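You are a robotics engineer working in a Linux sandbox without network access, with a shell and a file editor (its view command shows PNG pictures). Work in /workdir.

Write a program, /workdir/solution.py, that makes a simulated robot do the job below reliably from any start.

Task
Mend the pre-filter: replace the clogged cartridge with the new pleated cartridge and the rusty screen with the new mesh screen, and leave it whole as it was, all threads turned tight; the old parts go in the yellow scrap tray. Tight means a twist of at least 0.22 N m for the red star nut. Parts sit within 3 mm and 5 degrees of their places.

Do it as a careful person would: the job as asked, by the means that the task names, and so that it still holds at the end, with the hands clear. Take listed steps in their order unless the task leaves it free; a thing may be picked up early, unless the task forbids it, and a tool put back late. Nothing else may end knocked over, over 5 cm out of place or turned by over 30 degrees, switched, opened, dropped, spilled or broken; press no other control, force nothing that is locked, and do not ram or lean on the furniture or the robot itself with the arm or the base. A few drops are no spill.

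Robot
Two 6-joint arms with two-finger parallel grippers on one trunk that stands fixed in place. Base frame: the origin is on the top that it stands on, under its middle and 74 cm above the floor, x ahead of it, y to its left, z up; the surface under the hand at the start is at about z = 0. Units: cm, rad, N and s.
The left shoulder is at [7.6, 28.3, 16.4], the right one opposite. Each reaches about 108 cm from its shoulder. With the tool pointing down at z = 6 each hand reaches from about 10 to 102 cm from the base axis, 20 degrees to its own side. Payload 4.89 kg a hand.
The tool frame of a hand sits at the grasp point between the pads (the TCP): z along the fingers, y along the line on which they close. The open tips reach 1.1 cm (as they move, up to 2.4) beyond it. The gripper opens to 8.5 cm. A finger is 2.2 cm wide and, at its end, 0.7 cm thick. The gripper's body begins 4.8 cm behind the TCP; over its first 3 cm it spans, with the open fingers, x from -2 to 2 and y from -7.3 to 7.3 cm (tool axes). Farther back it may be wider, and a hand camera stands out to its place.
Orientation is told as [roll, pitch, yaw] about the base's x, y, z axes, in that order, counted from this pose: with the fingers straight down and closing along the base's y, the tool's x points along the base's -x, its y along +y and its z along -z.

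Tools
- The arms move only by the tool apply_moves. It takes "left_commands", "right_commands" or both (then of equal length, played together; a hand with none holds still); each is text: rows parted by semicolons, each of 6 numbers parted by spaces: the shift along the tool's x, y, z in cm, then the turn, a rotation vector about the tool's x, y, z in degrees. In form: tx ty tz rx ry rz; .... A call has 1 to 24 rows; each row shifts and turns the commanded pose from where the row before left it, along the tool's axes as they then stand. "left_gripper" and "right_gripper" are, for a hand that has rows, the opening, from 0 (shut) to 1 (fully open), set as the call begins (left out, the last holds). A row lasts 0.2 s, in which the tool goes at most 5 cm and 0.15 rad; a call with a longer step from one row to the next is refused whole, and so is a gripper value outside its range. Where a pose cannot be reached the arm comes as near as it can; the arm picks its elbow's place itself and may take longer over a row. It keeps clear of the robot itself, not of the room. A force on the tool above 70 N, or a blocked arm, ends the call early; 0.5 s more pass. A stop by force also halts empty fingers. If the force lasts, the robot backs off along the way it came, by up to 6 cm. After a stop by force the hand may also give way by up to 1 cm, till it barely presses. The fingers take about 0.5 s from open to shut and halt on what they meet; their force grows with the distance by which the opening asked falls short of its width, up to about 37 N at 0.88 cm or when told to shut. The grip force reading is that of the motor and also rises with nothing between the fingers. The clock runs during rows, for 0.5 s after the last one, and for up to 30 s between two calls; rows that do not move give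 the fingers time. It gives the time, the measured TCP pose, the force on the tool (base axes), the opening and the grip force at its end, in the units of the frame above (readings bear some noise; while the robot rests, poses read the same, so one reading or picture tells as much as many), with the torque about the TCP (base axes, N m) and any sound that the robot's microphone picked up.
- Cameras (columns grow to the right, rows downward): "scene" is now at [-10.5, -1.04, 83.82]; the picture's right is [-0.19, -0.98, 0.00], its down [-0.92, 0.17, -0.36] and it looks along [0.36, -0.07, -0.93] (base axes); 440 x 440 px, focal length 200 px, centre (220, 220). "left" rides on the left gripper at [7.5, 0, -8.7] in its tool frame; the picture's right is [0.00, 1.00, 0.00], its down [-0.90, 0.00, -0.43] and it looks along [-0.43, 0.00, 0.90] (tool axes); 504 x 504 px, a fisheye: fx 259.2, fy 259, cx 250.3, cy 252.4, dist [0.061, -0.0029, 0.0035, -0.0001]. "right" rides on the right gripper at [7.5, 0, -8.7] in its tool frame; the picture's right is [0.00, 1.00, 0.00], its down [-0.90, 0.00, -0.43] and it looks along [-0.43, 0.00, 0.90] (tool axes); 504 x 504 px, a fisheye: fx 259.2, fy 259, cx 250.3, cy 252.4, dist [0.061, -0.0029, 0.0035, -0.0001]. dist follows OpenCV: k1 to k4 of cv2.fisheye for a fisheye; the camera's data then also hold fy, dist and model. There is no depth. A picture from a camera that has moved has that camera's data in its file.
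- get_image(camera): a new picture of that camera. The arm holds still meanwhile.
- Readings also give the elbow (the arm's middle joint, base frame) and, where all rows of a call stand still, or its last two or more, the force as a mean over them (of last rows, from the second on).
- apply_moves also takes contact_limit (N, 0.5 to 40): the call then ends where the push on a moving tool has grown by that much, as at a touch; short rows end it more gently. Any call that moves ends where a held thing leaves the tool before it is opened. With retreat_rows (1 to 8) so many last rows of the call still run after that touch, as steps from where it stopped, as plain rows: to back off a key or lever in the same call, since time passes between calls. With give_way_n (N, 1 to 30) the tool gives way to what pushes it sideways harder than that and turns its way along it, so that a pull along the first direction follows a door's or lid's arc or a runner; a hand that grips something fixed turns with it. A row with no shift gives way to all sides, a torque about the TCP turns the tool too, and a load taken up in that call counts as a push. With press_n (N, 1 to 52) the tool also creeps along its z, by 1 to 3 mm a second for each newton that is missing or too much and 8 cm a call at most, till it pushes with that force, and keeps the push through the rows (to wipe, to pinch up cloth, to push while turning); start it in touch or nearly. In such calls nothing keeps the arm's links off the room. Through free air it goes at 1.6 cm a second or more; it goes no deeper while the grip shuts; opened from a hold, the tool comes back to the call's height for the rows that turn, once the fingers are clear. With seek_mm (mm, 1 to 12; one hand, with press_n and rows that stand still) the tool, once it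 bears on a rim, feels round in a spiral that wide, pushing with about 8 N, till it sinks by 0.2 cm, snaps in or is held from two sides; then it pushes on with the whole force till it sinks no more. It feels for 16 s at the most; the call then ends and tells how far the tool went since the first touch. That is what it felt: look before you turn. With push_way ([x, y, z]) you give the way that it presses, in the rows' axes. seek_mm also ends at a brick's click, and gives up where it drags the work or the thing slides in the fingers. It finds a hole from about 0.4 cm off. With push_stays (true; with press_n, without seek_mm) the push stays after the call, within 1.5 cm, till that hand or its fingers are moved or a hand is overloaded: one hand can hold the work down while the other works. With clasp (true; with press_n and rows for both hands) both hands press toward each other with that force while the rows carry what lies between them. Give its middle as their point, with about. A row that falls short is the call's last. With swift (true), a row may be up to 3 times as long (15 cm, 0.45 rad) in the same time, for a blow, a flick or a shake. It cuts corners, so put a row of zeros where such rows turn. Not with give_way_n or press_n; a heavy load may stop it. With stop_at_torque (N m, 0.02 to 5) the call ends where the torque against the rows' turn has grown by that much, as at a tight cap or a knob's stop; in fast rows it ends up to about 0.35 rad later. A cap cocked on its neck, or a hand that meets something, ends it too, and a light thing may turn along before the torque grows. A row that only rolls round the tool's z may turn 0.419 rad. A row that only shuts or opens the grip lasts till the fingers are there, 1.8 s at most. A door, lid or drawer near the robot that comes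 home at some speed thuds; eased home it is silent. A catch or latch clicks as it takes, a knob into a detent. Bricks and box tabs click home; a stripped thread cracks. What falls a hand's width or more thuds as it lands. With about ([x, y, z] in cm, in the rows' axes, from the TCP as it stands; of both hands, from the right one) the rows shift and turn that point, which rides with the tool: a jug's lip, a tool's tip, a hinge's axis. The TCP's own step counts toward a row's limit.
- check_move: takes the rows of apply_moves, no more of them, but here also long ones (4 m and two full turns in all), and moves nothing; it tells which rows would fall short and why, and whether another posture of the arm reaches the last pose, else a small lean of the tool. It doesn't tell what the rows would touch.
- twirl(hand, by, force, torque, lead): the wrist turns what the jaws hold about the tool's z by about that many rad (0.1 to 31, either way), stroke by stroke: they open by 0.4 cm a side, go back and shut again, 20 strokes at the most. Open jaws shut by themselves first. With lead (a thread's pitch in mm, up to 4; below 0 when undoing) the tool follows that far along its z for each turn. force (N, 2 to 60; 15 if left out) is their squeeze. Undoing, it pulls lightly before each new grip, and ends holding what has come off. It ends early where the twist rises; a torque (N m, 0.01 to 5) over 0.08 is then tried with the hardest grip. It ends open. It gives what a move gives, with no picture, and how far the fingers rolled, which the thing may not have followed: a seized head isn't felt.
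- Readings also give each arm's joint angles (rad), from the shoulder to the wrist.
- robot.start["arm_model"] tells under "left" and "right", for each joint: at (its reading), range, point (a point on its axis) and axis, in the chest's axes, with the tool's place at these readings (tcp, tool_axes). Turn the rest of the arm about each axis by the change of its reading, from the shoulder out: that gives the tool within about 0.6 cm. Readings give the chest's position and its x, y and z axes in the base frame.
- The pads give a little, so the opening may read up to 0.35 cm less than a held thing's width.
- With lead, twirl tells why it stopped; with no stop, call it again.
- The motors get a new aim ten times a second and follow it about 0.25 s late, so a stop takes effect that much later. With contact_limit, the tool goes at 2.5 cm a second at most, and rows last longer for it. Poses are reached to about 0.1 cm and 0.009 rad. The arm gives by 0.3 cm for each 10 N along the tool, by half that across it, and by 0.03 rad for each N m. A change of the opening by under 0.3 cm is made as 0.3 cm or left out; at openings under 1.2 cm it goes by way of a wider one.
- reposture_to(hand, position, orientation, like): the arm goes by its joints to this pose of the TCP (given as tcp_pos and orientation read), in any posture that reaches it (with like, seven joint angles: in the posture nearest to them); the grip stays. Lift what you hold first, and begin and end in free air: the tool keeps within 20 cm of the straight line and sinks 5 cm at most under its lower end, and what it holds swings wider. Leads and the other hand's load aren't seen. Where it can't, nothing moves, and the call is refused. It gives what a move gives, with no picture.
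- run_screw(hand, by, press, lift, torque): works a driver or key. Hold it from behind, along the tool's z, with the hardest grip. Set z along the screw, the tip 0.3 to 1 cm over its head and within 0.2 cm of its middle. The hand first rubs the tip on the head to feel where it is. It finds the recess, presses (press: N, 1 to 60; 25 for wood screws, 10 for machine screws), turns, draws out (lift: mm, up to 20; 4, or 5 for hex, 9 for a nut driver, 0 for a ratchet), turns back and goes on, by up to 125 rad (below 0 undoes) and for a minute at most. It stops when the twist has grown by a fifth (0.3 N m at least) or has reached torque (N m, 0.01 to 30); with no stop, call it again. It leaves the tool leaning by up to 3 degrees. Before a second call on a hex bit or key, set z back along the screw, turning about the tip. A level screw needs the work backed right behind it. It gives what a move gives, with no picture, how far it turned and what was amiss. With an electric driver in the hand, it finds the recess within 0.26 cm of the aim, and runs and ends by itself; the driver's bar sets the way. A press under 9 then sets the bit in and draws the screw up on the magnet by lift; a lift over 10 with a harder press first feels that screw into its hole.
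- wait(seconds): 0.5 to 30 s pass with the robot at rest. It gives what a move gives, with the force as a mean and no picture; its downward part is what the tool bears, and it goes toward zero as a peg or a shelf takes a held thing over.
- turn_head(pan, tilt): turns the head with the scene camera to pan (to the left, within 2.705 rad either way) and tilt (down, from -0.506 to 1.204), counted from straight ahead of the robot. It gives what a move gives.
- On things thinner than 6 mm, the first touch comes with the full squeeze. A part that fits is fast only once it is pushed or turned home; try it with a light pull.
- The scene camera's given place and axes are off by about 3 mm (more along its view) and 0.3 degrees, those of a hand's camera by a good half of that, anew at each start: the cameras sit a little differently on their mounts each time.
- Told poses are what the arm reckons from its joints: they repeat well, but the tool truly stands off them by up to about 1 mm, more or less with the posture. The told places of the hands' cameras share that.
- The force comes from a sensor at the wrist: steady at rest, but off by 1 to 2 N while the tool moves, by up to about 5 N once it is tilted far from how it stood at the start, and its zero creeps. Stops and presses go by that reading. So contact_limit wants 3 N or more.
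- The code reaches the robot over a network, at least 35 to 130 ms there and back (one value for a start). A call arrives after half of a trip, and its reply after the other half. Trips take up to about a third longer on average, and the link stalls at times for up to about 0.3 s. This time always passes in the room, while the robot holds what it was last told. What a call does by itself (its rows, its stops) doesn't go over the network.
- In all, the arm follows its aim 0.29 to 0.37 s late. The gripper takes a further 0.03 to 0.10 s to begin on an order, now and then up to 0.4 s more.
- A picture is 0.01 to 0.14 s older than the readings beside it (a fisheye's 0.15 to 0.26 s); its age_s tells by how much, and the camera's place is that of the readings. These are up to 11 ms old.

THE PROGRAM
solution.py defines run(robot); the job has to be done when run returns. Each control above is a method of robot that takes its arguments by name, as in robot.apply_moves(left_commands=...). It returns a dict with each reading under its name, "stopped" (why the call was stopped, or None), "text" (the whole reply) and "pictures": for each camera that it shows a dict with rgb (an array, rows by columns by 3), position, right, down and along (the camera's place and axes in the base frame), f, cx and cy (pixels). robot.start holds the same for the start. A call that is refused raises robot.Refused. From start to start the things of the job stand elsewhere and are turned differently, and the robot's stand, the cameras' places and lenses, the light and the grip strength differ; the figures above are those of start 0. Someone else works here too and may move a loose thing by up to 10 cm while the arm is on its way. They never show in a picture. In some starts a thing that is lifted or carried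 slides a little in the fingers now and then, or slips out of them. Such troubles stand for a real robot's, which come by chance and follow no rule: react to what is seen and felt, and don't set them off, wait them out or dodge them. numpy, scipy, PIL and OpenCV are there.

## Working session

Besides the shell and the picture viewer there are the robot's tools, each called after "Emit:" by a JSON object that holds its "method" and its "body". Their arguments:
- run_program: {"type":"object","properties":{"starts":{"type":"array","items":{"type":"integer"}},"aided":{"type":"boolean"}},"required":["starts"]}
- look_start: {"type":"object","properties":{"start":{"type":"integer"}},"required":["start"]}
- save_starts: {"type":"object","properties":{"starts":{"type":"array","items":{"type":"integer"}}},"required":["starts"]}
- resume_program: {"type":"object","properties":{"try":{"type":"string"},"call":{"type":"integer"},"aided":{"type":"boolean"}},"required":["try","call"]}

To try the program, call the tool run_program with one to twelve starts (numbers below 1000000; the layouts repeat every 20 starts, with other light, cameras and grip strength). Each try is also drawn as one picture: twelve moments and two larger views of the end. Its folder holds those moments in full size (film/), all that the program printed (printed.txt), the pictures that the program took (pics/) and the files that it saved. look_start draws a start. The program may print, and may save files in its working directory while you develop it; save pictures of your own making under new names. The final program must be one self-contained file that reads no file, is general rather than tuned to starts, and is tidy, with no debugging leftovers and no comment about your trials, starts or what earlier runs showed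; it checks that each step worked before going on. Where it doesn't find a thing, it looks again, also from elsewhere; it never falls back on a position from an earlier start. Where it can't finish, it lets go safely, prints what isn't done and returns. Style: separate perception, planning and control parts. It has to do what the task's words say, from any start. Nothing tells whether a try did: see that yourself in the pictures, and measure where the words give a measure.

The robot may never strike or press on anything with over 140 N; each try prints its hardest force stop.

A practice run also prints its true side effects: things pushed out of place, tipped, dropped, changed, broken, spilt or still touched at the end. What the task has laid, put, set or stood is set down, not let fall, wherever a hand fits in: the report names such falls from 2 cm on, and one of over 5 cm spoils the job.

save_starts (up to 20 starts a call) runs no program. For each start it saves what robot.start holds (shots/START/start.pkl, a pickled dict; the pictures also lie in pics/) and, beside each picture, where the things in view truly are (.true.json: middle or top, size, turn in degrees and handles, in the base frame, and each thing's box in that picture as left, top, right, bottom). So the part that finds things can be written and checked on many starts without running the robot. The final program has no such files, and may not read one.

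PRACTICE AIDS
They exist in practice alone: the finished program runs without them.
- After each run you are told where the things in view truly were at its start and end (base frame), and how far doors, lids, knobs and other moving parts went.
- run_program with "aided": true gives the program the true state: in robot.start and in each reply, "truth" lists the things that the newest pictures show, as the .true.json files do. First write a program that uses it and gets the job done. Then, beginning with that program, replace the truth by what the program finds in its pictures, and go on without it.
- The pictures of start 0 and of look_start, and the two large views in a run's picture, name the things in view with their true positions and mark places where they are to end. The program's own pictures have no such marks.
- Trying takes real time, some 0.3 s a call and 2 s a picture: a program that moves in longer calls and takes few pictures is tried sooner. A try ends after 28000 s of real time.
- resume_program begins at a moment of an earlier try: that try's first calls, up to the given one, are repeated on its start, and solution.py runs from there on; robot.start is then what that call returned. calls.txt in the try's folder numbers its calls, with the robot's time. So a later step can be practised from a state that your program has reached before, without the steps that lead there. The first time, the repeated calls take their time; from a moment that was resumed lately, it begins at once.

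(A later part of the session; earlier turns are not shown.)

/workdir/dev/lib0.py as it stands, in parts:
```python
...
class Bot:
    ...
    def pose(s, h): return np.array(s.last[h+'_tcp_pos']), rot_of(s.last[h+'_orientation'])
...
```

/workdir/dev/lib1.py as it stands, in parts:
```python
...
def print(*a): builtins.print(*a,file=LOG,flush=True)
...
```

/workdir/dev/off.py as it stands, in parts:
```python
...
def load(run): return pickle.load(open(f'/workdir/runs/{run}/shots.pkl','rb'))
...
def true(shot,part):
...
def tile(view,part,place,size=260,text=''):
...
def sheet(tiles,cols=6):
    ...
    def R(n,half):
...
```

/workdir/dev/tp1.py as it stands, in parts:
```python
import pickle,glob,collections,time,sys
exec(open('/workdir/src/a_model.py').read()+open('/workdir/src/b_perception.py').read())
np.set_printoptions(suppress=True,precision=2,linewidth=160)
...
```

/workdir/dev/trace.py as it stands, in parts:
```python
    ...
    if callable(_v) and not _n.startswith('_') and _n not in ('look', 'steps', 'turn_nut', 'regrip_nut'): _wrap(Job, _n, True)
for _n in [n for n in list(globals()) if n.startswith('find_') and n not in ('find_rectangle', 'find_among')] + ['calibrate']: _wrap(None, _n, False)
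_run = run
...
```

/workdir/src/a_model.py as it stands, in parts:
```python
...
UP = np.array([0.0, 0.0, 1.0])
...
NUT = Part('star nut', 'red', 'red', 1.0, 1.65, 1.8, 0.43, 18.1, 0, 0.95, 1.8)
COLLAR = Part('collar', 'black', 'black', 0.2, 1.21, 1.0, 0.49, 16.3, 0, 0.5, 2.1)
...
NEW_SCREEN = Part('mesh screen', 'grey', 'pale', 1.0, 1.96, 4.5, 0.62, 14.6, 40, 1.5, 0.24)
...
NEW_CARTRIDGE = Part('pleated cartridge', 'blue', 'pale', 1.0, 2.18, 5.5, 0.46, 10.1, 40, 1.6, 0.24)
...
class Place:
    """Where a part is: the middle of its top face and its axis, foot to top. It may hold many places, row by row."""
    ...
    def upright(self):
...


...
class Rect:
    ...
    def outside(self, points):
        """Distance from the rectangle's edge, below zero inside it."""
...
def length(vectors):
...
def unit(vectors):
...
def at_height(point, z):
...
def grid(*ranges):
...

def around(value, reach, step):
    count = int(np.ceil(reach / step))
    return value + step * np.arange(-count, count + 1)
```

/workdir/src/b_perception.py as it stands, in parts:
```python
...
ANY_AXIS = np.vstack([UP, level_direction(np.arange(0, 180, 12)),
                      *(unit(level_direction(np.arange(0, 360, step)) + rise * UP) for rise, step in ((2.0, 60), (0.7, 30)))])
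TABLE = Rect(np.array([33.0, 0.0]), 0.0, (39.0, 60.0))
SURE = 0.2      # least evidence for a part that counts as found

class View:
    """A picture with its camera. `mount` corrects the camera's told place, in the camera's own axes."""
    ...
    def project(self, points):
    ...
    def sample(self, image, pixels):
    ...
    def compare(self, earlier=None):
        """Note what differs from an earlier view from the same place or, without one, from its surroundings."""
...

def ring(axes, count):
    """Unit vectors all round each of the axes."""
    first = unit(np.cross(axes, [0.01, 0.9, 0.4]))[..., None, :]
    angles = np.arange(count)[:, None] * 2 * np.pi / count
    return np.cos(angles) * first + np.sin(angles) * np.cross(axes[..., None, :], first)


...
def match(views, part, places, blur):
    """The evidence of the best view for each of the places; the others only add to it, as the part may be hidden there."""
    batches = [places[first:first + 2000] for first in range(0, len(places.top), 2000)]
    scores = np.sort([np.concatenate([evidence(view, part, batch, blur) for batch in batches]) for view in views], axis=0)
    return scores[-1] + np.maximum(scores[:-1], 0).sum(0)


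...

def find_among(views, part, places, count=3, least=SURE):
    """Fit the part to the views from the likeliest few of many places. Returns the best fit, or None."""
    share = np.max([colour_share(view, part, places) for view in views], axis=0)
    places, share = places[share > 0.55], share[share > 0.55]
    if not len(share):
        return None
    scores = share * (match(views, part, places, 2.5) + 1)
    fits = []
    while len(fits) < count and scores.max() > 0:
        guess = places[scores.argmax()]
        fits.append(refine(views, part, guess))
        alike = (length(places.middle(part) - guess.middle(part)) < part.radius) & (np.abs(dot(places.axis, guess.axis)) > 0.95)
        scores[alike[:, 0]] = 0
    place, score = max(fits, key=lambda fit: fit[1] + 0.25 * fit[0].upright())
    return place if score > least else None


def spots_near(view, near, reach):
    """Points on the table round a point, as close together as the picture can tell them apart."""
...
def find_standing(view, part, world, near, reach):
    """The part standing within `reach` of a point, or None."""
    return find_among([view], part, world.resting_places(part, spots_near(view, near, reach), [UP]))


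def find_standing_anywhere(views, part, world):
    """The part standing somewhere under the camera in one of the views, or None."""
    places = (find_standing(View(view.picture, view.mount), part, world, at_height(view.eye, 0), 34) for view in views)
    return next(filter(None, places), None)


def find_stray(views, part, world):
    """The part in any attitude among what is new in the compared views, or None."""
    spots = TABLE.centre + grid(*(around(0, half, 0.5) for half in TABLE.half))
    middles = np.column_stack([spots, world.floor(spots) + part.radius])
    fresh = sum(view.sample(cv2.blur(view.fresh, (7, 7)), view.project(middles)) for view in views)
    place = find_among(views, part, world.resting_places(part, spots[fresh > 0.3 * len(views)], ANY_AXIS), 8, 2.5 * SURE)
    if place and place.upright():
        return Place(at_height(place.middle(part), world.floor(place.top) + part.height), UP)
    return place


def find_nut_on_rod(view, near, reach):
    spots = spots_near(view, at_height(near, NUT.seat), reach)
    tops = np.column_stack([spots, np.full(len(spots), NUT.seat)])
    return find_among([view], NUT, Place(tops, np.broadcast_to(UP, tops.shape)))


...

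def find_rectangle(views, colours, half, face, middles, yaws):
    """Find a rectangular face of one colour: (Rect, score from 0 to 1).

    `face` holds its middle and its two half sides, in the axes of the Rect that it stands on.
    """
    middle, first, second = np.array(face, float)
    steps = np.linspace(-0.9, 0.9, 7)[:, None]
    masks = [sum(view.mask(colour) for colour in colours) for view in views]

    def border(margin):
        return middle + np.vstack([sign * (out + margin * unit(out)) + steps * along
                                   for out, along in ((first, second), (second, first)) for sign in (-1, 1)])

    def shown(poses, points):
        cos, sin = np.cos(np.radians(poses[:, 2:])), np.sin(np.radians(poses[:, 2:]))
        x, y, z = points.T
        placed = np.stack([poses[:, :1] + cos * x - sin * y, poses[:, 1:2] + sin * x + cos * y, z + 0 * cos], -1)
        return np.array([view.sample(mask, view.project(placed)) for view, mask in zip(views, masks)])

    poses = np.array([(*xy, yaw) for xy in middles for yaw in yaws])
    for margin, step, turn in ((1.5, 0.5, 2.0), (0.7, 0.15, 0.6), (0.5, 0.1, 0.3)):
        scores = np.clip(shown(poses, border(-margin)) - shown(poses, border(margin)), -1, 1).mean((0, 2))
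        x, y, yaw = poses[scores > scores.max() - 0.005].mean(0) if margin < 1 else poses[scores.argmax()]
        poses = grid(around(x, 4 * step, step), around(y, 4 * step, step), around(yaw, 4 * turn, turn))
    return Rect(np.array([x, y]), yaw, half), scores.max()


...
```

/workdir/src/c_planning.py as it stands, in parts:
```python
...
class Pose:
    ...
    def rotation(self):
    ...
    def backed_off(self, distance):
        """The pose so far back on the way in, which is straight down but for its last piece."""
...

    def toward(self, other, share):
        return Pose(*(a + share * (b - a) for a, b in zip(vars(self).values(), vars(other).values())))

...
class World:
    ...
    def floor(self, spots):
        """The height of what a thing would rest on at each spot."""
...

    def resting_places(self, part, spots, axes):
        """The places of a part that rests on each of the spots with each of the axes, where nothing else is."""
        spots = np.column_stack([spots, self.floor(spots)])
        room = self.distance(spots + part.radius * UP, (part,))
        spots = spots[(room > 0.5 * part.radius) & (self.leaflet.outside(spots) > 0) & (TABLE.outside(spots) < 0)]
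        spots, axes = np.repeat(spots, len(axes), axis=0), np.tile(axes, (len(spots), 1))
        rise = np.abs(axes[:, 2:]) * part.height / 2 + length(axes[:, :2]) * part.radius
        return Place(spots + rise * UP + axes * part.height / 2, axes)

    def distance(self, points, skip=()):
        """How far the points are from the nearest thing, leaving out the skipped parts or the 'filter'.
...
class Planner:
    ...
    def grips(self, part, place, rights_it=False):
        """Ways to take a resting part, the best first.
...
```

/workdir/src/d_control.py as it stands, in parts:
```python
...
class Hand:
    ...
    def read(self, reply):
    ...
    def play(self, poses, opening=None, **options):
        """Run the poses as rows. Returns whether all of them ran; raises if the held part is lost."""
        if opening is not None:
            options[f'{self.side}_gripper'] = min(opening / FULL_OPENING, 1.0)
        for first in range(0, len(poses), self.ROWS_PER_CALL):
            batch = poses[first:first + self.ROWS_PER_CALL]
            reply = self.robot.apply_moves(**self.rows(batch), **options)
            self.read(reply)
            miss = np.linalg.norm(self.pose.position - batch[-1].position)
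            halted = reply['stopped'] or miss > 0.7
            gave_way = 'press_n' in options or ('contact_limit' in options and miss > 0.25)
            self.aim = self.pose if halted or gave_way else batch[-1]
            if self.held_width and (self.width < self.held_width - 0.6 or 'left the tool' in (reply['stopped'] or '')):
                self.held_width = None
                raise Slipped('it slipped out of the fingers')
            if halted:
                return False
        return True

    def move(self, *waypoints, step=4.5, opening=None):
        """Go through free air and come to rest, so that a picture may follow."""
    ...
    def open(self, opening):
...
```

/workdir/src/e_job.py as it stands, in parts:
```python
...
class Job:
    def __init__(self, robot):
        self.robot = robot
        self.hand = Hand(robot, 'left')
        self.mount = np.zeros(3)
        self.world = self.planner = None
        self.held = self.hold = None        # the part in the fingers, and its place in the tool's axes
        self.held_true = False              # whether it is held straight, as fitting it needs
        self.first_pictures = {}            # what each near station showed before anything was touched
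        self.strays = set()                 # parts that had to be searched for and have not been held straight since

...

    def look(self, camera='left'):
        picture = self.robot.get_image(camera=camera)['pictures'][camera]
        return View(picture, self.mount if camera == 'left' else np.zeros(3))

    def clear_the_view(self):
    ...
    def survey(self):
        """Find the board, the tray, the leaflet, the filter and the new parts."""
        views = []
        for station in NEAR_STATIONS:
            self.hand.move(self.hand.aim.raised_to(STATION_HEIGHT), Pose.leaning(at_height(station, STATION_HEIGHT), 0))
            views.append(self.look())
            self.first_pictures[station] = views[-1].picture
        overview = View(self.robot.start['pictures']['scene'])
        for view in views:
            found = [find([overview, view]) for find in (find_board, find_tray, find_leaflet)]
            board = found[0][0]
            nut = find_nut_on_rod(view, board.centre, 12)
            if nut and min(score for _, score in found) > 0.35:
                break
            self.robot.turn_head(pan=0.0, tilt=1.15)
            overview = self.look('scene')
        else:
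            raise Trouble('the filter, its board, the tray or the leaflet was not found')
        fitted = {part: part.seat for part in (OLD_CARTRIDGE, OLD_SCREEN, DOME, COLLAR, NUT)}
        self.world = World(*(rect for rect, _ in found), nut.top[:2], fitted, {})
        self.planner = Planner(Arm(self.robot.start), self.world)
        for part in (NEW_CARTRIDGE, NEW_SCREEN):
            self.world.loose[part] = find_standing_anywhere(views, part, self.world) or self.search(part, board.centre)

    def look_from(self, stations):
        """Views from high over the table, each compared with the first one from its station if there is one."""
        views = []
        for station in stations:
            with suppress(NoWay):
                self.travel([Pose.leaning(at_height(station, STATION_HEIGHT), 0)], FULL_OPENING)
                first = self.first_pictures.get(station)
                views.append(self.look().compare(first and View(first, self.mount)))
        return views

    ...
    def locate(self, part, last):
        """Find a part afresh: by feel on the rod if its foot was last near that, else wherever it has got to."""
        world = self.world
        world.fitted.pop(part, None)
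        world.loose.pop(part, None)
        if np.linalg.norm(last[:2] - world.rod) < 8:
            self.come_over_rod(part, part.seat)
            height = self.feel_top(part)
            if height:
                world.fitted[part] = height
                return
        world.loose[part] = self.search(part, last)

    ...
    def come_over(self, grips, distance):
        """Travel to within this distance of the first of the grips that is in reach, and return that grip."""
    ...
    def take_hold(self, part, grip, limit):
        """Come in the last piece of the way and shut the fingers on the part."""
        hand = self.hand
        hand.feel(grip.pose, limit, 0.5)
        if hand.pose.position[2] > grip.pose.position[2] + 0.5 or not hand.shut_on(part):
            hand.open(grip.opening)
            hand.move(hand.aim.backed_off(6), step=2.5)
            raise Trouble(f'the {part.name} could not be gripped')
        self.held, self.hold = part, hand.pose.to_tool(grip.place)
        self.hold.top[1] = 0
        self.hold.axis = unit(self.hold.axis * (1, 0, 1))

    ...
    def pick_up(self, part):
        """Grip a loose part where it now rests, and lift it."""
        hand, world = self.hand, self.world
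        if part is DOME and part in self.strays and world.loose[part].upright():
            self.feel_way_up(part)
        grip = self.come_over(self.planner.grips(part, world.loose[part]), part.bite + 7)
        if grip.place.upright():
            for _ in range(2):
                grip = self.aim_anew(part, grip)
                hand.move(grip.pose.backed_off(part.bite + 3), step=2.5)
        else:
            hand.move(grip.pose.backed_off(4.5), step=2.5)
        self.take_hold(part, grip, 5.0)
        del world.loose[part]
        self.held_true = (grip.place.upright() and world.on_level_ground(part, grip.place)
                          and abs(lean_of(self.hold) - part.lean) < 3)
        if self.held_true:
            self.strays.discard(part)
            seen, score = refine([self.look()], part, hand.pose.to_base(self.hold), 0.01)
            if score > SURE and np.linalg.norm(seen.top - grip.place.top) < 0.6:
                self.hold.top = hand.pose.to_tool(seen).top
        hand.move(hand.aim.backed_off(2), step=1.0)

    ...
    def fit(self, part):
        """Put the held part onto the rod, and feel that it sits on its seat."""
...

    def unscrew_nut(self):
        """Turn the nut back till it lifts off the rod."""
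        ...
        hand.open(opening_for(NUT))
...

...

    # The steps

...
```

```bash
cd /workdir && python - <<'EOF'
def sub(f,a,b,n=1):
    s=open(f).read(); assert s.count(a)==n,(f,a,s.count(a)); open(f,'w').write(s.replace(a,b))
A,B,C,D,E=['src/'+n for n in('a_model.py','b_perception.py','c_planning.py','d_control.py','e_job.py')]
sub(A,"""def around(value""","""def first(items):
    return next(filter(None, items), None)


def around(value""")
sub(B,"""SURE = 0.2 ""","""WOOD = np.array([176.0, 156.0, 126.0])      # the table's colour in neutral light
SURE = 0.2 """)
sub(B,'''def ring(axes, count):
    """Unit vectors all round each of the axes."""
    first = unit(np.cross(axes, [0.01, 0.9, 0.4]))[..., None, :]
    angles = np.arange(count)[:, None] * 2 * np.pi / count
    return np.cos(angles) * first + np.sin(angles) * np.cross(axes[..., None, :], first)
''','''def white_balance(picture):
    """Gains that undo a camera's colour cast, from an overview in which the table's wood is the one large warm thing."""
    view = View(picture)
    pixels = view.project(grid(np.arange(0, 50, 1.5), np.arange(-45, 46, 1.5), [0]))
    colours = np.column_stack([view.sample(channel, pixels) for channel in np.moveaxis(picture['rgb'], -1, 0)])
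    colours = colours[colours.min(1) > 30]
    by_warmth = colours[np.argsort(colours[:, 0] / colours[:, 2])]
    return WOOD / np.median(by_warmth[int(0.6 * len(colours)):int(0.85 * len(colours))], axis=0)


def balanced(picture, gains):
    return {**picture, 'rgb': np.clip(picture['rgb'] * gains, 0, 255).astype(np.uint8)}


def ring(axes, count):
    """Unit vectors all round each of the axes."""
    start = unit(np.cross(axes, [0.01, 0.9, 0.4]))[..., None, :]
    angles = np.arange(count)[:, None] * 2 * np.pi / count
    return np.cos(angles) * start + np.sin(angles) * np.cross(axes[..., None, :], start)
''')
sub(B,"batches = [places[first:first + 2000] for first in range(0, len(places.top), 2000)]","batches = [places[start:start + 2000] for start in range(0, len(places.top), 2000)]")
sub(B,'''def find_among(views, part, places, count=3, least=SURE):
    """Fit the part to the views from the likeliest few of many places. Returns the best fit, or None."""
''','''def fits_among(views, part, places, count=3, least=SURE):
    """Fit the part to the views from the likeliest few of many places. Returns the good fits, the best first."""
''')
sub(B,"""    if not len(share):
        return None
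""","""    if not len(share):
        return []
""")
sub(B,"""    place, score = max(fits, key=lambda fit: fit[1] + 0.25 * fit[0].upright())
    return place if score > least else None
""","""    fits.sort(key=lambda fit: fit[1] + 0.25 * fit[0].upright(), reverse=True)
    return [place for place, score in fits if score > least]
""")
sub(B,"return find_among([view], part, world.resting_places(part, spots_near(view, near, reach), [UP]))","return first(fits_among([view], part, world.resting_places(part, spots_near(view, near, reach), [UP])))")
sub(B,"""    places = (find_standing(View(view.picture, view.mount), part, world, at_height(view.eye, 0), 34) for view in views)
    return next(filter(None, places), None)
""","""    return first(find_standing(View(view.picture, view.mount), part, world, at_height(view.eye, 0), 34) for view in views)
""")
sub(B,"""    place = find_among(views, part, world.resting_places(part, spots[fresh > 0.3 * len(views)], ANY_AXIS), 8, 2.5 * SURE)
""","""    fits = fits_among(views, part, world.resting_places(part, spots[fresh > 0.3 * len(views)], ANY_AXIS), 10, 2.5 * SURE)
    place = first(fit for fit in fits if world.has_room(part, fit))
""")
sub(B,"return find_among([view], NUT, Place(tops, np.broadcast_to(UP, tops.shape)))","return first(fits_among([view], NUT, Place(tops, np.broadcast_to(UP, tops.shape))))")
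s=open(B).read(); i=s.index('def find_rectangle'); t=s[i:]
t=t.replace('middle, first, second = np.array(face, float)','middle, one, other = np.array(face, float)').replace('((first, second), (second, first))','((one, other), (other, one))')
open(B,'w').write(s[:i]+t)
sub(C,'''    def resting_places(self, part, spots, axes):
        """The places of a part that rests on each of the spots with each of the axes, where nothing else is."""
        spots = np.column_stack([spots, self.floor(spots)])
        room = self.distance(spots + part.radius * UP, (part,))
        spots = spots[(room > 0.5 * part.radius) & (self.leaflet.outside(spots) > 0) & (TABLE.outside(spots) < 0)]
        spots, axes = np.repeat(spots, len(axes), axis=0), np.tile(axes, (len(spots), 1))
        rise = np.abs(axes[:, 2:]) * part.height / 2 + length(axes[:, :2]) * part.radius
        return Place(spots + rise * UP + axes * part.height / 2, axes)
''','''    def has_room(self, part, places):
        """Whether the part could be at each of the places without reaching far into something else."""
        core = np.array([places.top - share * part.height * places.axis for share in (0.15, 0.5, 0.85)])
        return (self.distance(core, (part,)).min(0) > 0.55 * part.radius) & (TABLE.outside(core[1]) < 0)

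    def resting_places(self, part, spots, axes):
        """The places of a part that rests on each of the spots with each of the axes, where it has room."""
        spots = np.column_stack([spots, self.floor(spots)])
        spots, axes = np.repeat(spots, len(axes), axis=0), np.tile(axes, (len(spots), 1))
        rise = np.abs(axes[:, 2:]) * part.height / 2 + length(axes[:, :2]) * part.radius
        places = Place(spots + rise * UP + axes * part.height / 2, axes)
        return places[self.has_room(part, places)]
''')
sub(C,'''    def toward(self''','''    def is_like(self, other):
        return (np.linalg.norm(self.position - other.position) < 1.5
                and (self.rotation().inv() * other.rotation()).magnitude() < np.radians(22))

    def toward(self''')
sub(D,"""        for first in range(0, len(poses), self.ROWS_PER_CALL):
            batch = poses[first:first + self.ROWS_PER_CALL]""","""        for start in range(0, len(poses), self.ROWS_PER_CALL):
            batch = poses[start:start + self.ROWS_PER_CALL]""")
sub(E,"""        self.mount = np.zeros(3)
""","""        self.mount = np.zeros(3)
        self.gains = None                   # of the hand camera's colour channels
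""")
sub(E,"""        self.strays = set() ""","""        self.failed_poses = []              # of grips that did not take hold
        self.strays = set() """)
sub(E,'''    def look(self, camera='left'):
        picture = self.robot.get_image(camera=camera)['pictures'][camera]
        return View(picture, self.mount if camera == 'left' else np.zeros(3))
''','''    def look(self):
        picture = self.robot.get_image(camera='left')['pictures']['left']
        if self.gains is None:
            self.gains = white_balance(picture)
        return View(balanced(picture, self.gains), self.mount)
''')
sub(E,'''        overview = View(self.robot.start['pictures']['scene'])
        for view in views:
''','''        scene = self.robot.start['pictures']['scene']
        for view in views:
            overview = View(balanced(scene, white_balance(scene)))
''')
sub(E,"overview = self.look('scene')","scene = self.robot.get_image(camera='scene')['pictures']['scene']")
sub(E,"""                first = self.first_pictures.get(station)
                views.append(self.look().compare(first and View(first, self.mount)))""","""                earlier = self.first_pictures.get(station)
                views.append(self.look().compare(earlier and View(earlier, self.mount)))""")
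sub(E,"world.rod) < 8:","world.rod) < 15:")
sub(E,"""            hand.open(grip.opening)
            hand.move(hand.aim.backed_off(6), step=2.5)
""","""            self.failed_poses.append(grip.pose)
            hand.open(grip.opening)
            hand.move(hand.aim.backed_off(6), step=2.5)
""")
sub(E,"""        grip = self.come_over(self.planner.grips(part, world.loose[part]), part.bite + 7)
""","""        grips = (grip for grip in self.planner.grips(part, world.loose[part]) if not any(map(grip.pose.is_like, self.failed_poses)))
        grip = self.come_over(grips, part.bite + 7)
""")
s=open(E).read(); i=s.index('    def unscrew_nut'); j=s.index('    # The steps'); import re
t=re.sub(r'\bfirst\b','wound',s[i:j]); open(E,'w').write(s[:i]+t+s[j:])
EOF
sed -i "s/not in ('find_rectangle', 'find_among')/not in ('find_rectangle',)/" dev/trace.py
grep -n "\bfirst\b" src/*.py | grep -v '"""\|#' | cut -c1-120
cat > dev/col3.py <<'EOF'
exec(open('/workdir/dev/off.py').read())
import json
from PIL import Image
seen=set(); G=[];GS=[]; R={}
for f in sorted(glob.glob('/workdir/runs/*/shots.pkl'),reverse=True):
    run=f.split('/')[-2]; st=run.split('start')[1]
    if st in seen: continue
    S=load(run)
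    if len(S)<10 or not S[0].get('truth') or 'pic' not in S[0] or np.linalg.norm(np.array(S[0]['pic']['position'])-[20.5,20,44.7])>2: continue
    seen.add(st); g=white_balance(S[0]['pic']); G.append(g)
    for s in S:
        if s['cam']!='left': continue
        v=None
        for p in (NUT,COLLAR,NEW_SCREEN,NEW_CARTRIDGE):
            t=true(s,p)
            if not t or 16<t['tilt']<170 or t['centre'][2]>4: continue
            v=v or View(balanced(s['pic'],g))
            top=np.array(t['centre'])+UP*p.height/2; px=v.project(top+(0.4*p.bore+0.55*p.radius)*ring(UP,9))
            if px[:,1].max()>285 or np.linalg.norm(px-252,axis=1).max()>200 or np.linalg.norm(top-v.eye)<14: continue
            R.setdefault(p.name,[]).append(np.median(np.stack([v.sample(v.log[...,k],px) for k in range(3)],1),0))
f=lambda c:np.stack([c[...,0]-c[...,1],c[...,2]-c[...,0],c[...,1]],-1)
print(len(G),'gains',np.percentile(G,[0,50,100],axis=0).T.round(2).tolist())
for n,L in R.items(): print(n,len(L),np.percentile(f(np.array(L)),[1,10,50,90,99],axis=0).T.round(2).tolist())
T=[]
for s in range(20):
    p=pickle.load(open(f'/workdir/shots/{s}/start.pkl','rb'))['pictures']['scene']; g=white_balance(p); GS.append(g)
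    T.append(cv2.resize(balanced(p,g)['rgb'][100:330,60:380],(200,144)))
print('scene gains',np.percentile(GS,[0,50,100],axis=0).T.round(2).tolist()); sheet(T,5)
EOF
python dev/col3.py
```

```text
src/a_model.py:110:def dot(first, second):
src/a_model.py:111:    return (first * second).sum(-1, keepdims=True)
src/a_model.py:138:def first(items):
src/b_perception.py:224:    return first(fits_among([view], part, world.resting_places(part, spots_near(view, near, reac
src/b_perception.py:229:    return first(find_standing(View(view.picture, view.mount), part, world, at_height(view.eye, 
src/b_perception.py:238:    place = first(fit for fit in fits if world.has_room(part, fit))
src/b_perception.py:247:    return first(fits_among([view], NUT, Place(tops, np.broadcast_to(UP, tops.shape))))
11 gains [[0.8, 0.93, 1.07], [0.83, 0.9, 0.99], [0.79, 0.87, 1.02]]
mesh screen 142 [[-0.16, -0.12, -0.04, 0.02, 0.04], [-0.05, -0.03, 0.08, 0.22, 0.27], [4.01, 4.11, 4.27, 4.54, 4.65]]
star nut 341 [[0.33, 0.71, 0.78, 0.84, 0.87], [-0.83, -0.8, -0.72, -0.65, -0.32], [4.02, 4.15, 4.37, 4.48, 4.55]]
collar 245 [[-0.09, -0.07, -0.01, 0.04, 0.07], [-0.18, -0.08, 0.01, 0.11, 0.14], [3.8, 3.91, 4.1, 4.22, 4.35]]
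pleated cartridge 82 [[-0.59, -0.59, -0.51, -0.27, -0.27], [0.54, 0.57, 0.93, 0.99, 1.02], [4.47, 4.69, 4.81, 4.95, 5.02]]
scene gains [[0.87, 1.03, 1.23], [0.86, 1.02, 1.27], [0.85, 0.98, 1.35]]
```

View /workdir/v/a.png

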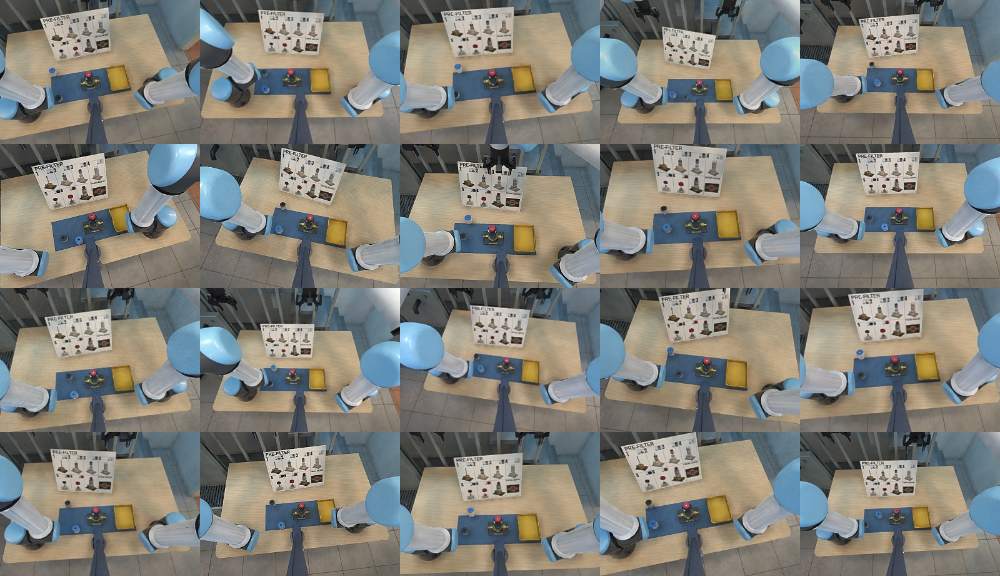

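```bash
cd /workdir; wc -l src/*; cat src/a_model.py; cat dev/build.sh
```

```text
  146 src/a_model.py
  338 src/b_perception.py
  376 src/c_planning.py
   97 src/d_control.py
  514 src/e_job.py
 1471 total
"""Mend the pre-filter: take it apart, scrap the old cartridge and screen, fit the new ones, close it.

The left arm does the work and the right one is folded away. The file has four parts: perception
(outline models fitted to the pictures), planning (arm geometry, clearance, free spots), control
(guarded moves of the hand) and the job itself. Lengths are in cm, angles in degrees unless named rad.
"""
from contextlib import suppress
from dataclasses import dataclass

import cv2
import numpy as np
from scipy.ndimage import map_coordinates
from scipy.optimize import least_squares
from scipy.spatial.transform import Rotation

UP = np.array([0.0, 0.0, 1.0])


class Trouble(Exception):
    """A step cannot be carried through."""


class NoWay(Trouble):
    """No clear route leads to the goal."""


class Slipped(Trouble):
    """The part has left the fingers, or has to be let go."""


@dataclass(frozen=True)
class Part:
    """A round part that sits on the tie rod, and the way it is held."""
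    name: str
    colour: str     # of its end faces
    side: str       # the colour of its wall
    plain: float    # how plainly (0 to 1) the edges inside its silhouette show
    radius: float
    height: float
    bore: float     # radius of its hole
    seat: float     # height of its top over the table when it is fitted
    lean: float     # of the hand that holds it; the rod must pass the palm
    bite: float     # how far under its top the pads take it
    along: float    # how far beyond the TCP they do so


NUT = Part('star nut', 'red', 'red', 1.0, 1.65, 1.8, 0.43, 18.1, 0, 0.95, 1.8)
COLLAR = Part('collar', 'black', 'black', 0.2, 1.21, 1.0, 0.49, 16.3, 0, 0.5, 2.1)
DOME = Part('dome', 'clear', 'clear', 0.3, 2.72, 10.7, 0.45, 15.3, 0, 2.2, 1.0)
OLD_SCREEN = Part('rusty screen', 'grey', 'rust', 1.0, 1.96, 4.5, 0.62, 14.6, 40, 1.5, 0.24)
NEW_SCREEN = Part('mesh screen', 'grey', 'pale', 1.0, 1.96, 4.5, 0.62, 14.6, 40, 1.5, 0.24)
OLD_CARTRIDGE = Part('clogged cartridge', 'blue', 'rust', 1.0, 2.18, 5.5, 0.46, 10.1, 40, 1.6, 0.24)
NEW_CARTRIDGE = Part('pleated cartridge', 'blue', 'pale', 1.0, 2.18, 5.5, 0.46, 10.1, 40, 1.6, 0.24)
ONE_WAY_UP = (NUT, DOME)    # their ends look alike but do not work alike

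ROD_TOP, ROD_TIP_RADIUS, THREAD_PITCH = 17.7, 0.27, 0.125
PLATE_HALF, PLATE_TOP = (4.5, 6.5), 1.2
PORTS_HALF, PORTS_TOP = (1.6, 6.8), 4.4
BOWL_RADIUS, BOWL_TOP = 3.3, 5.4
BOARD_HALF, BOARD_TOP = (10.0, 27.0), 0.6
TRAY_HALF, TRAY_FLOOR, TRAY_RIM = (8.5, 6.5), 1.0, 3.6
LEAFLET_HALF, LEAFLET_HEIGHT = (7.65, 21.0), 26.5


@dataclass
class Place:
    """Where a part is: the middle of its top face and its axis, foot to top. It may hold many places, row by row."""
    top: np.ndarray
    axis: np.ndarray

    def __getitem__(self, rows):
        return Place(self.top[rows], self.axis[rows])

    def middle(self, part):
        return self.top - self.axis * part.height / 2

    def flipped(self, part):
        return Place(self.top - self.axis * part.height, -self.axis)

    def stands(self):
        return np.abs(self.axis[..., 2]) > 0.7

    def upright(self):
        return np.abs(self.axis[..., 2]) > 0.99


@dataclass
class Rect:
    """A rectangle on the table."""
    centre: np.ndarray
    yaw: float
    half: tuple

    def axes(self):
        c, s = np.cos(np.radians(self.yaw)), np.sin(np.radians(self.yaw))
        return np.array([[c, s], [-s, c]])

    def local(self, points):
        return (points[..., :2] - self.centre) @ self.axes().T

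    def outside(self, points):
        """Distance from the rectangle's edge, below zero inside it."""
        return box_distance(np.abs(self.local(points)) - self.half)


def box_distance(excess):
    return np.linalg.norm(np.maximum(excess, 0), axis=-1) + np.minimum(excess.max(axis=-1), 0)


def dot(first, second):
    return (first * second).sum(-1, keepdims=True)


def length(vectors):
    return np.linalg.norm(vectors, axis=-1, keepdims=True)


def unit(vectors):
    return vectors / (length(vectors) + 1e-12)


def at_height(point, z):
    return np.array([point[0], point[1], z], float)


def level_direction(degrees):
    return np.stack([np.cos(np.radians(degrees)), np.sin(np.radians(degrees)), np.zeros_like(degrees, float)], -1)


def bearing(direction):
    return np.degrees(np.arctan2(direction[1], direction[0]))


def grid(*ranges):
    return np.stack(np.meshgrid(*ranges, indexing='ij'), -1).reshape(-1, len(ranges))


def first(items):
    return next(filter(None, items), None)


def around(value, reach, step):
    count = int(np.ceil(reach / step))
    return value + step * np.arange(-count, count + 1)


#!/bin/bash
# build.sh [final]
cd /workdir; cat src/[a-e]_*.py > solution.py; [ "$1" = final ] || cat dev/trace.py $1 >> solution.py
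python -m py_compile solution.py && (python -m pyflakes solution.py 2>/dev/null | head); wc -l solution.py
```

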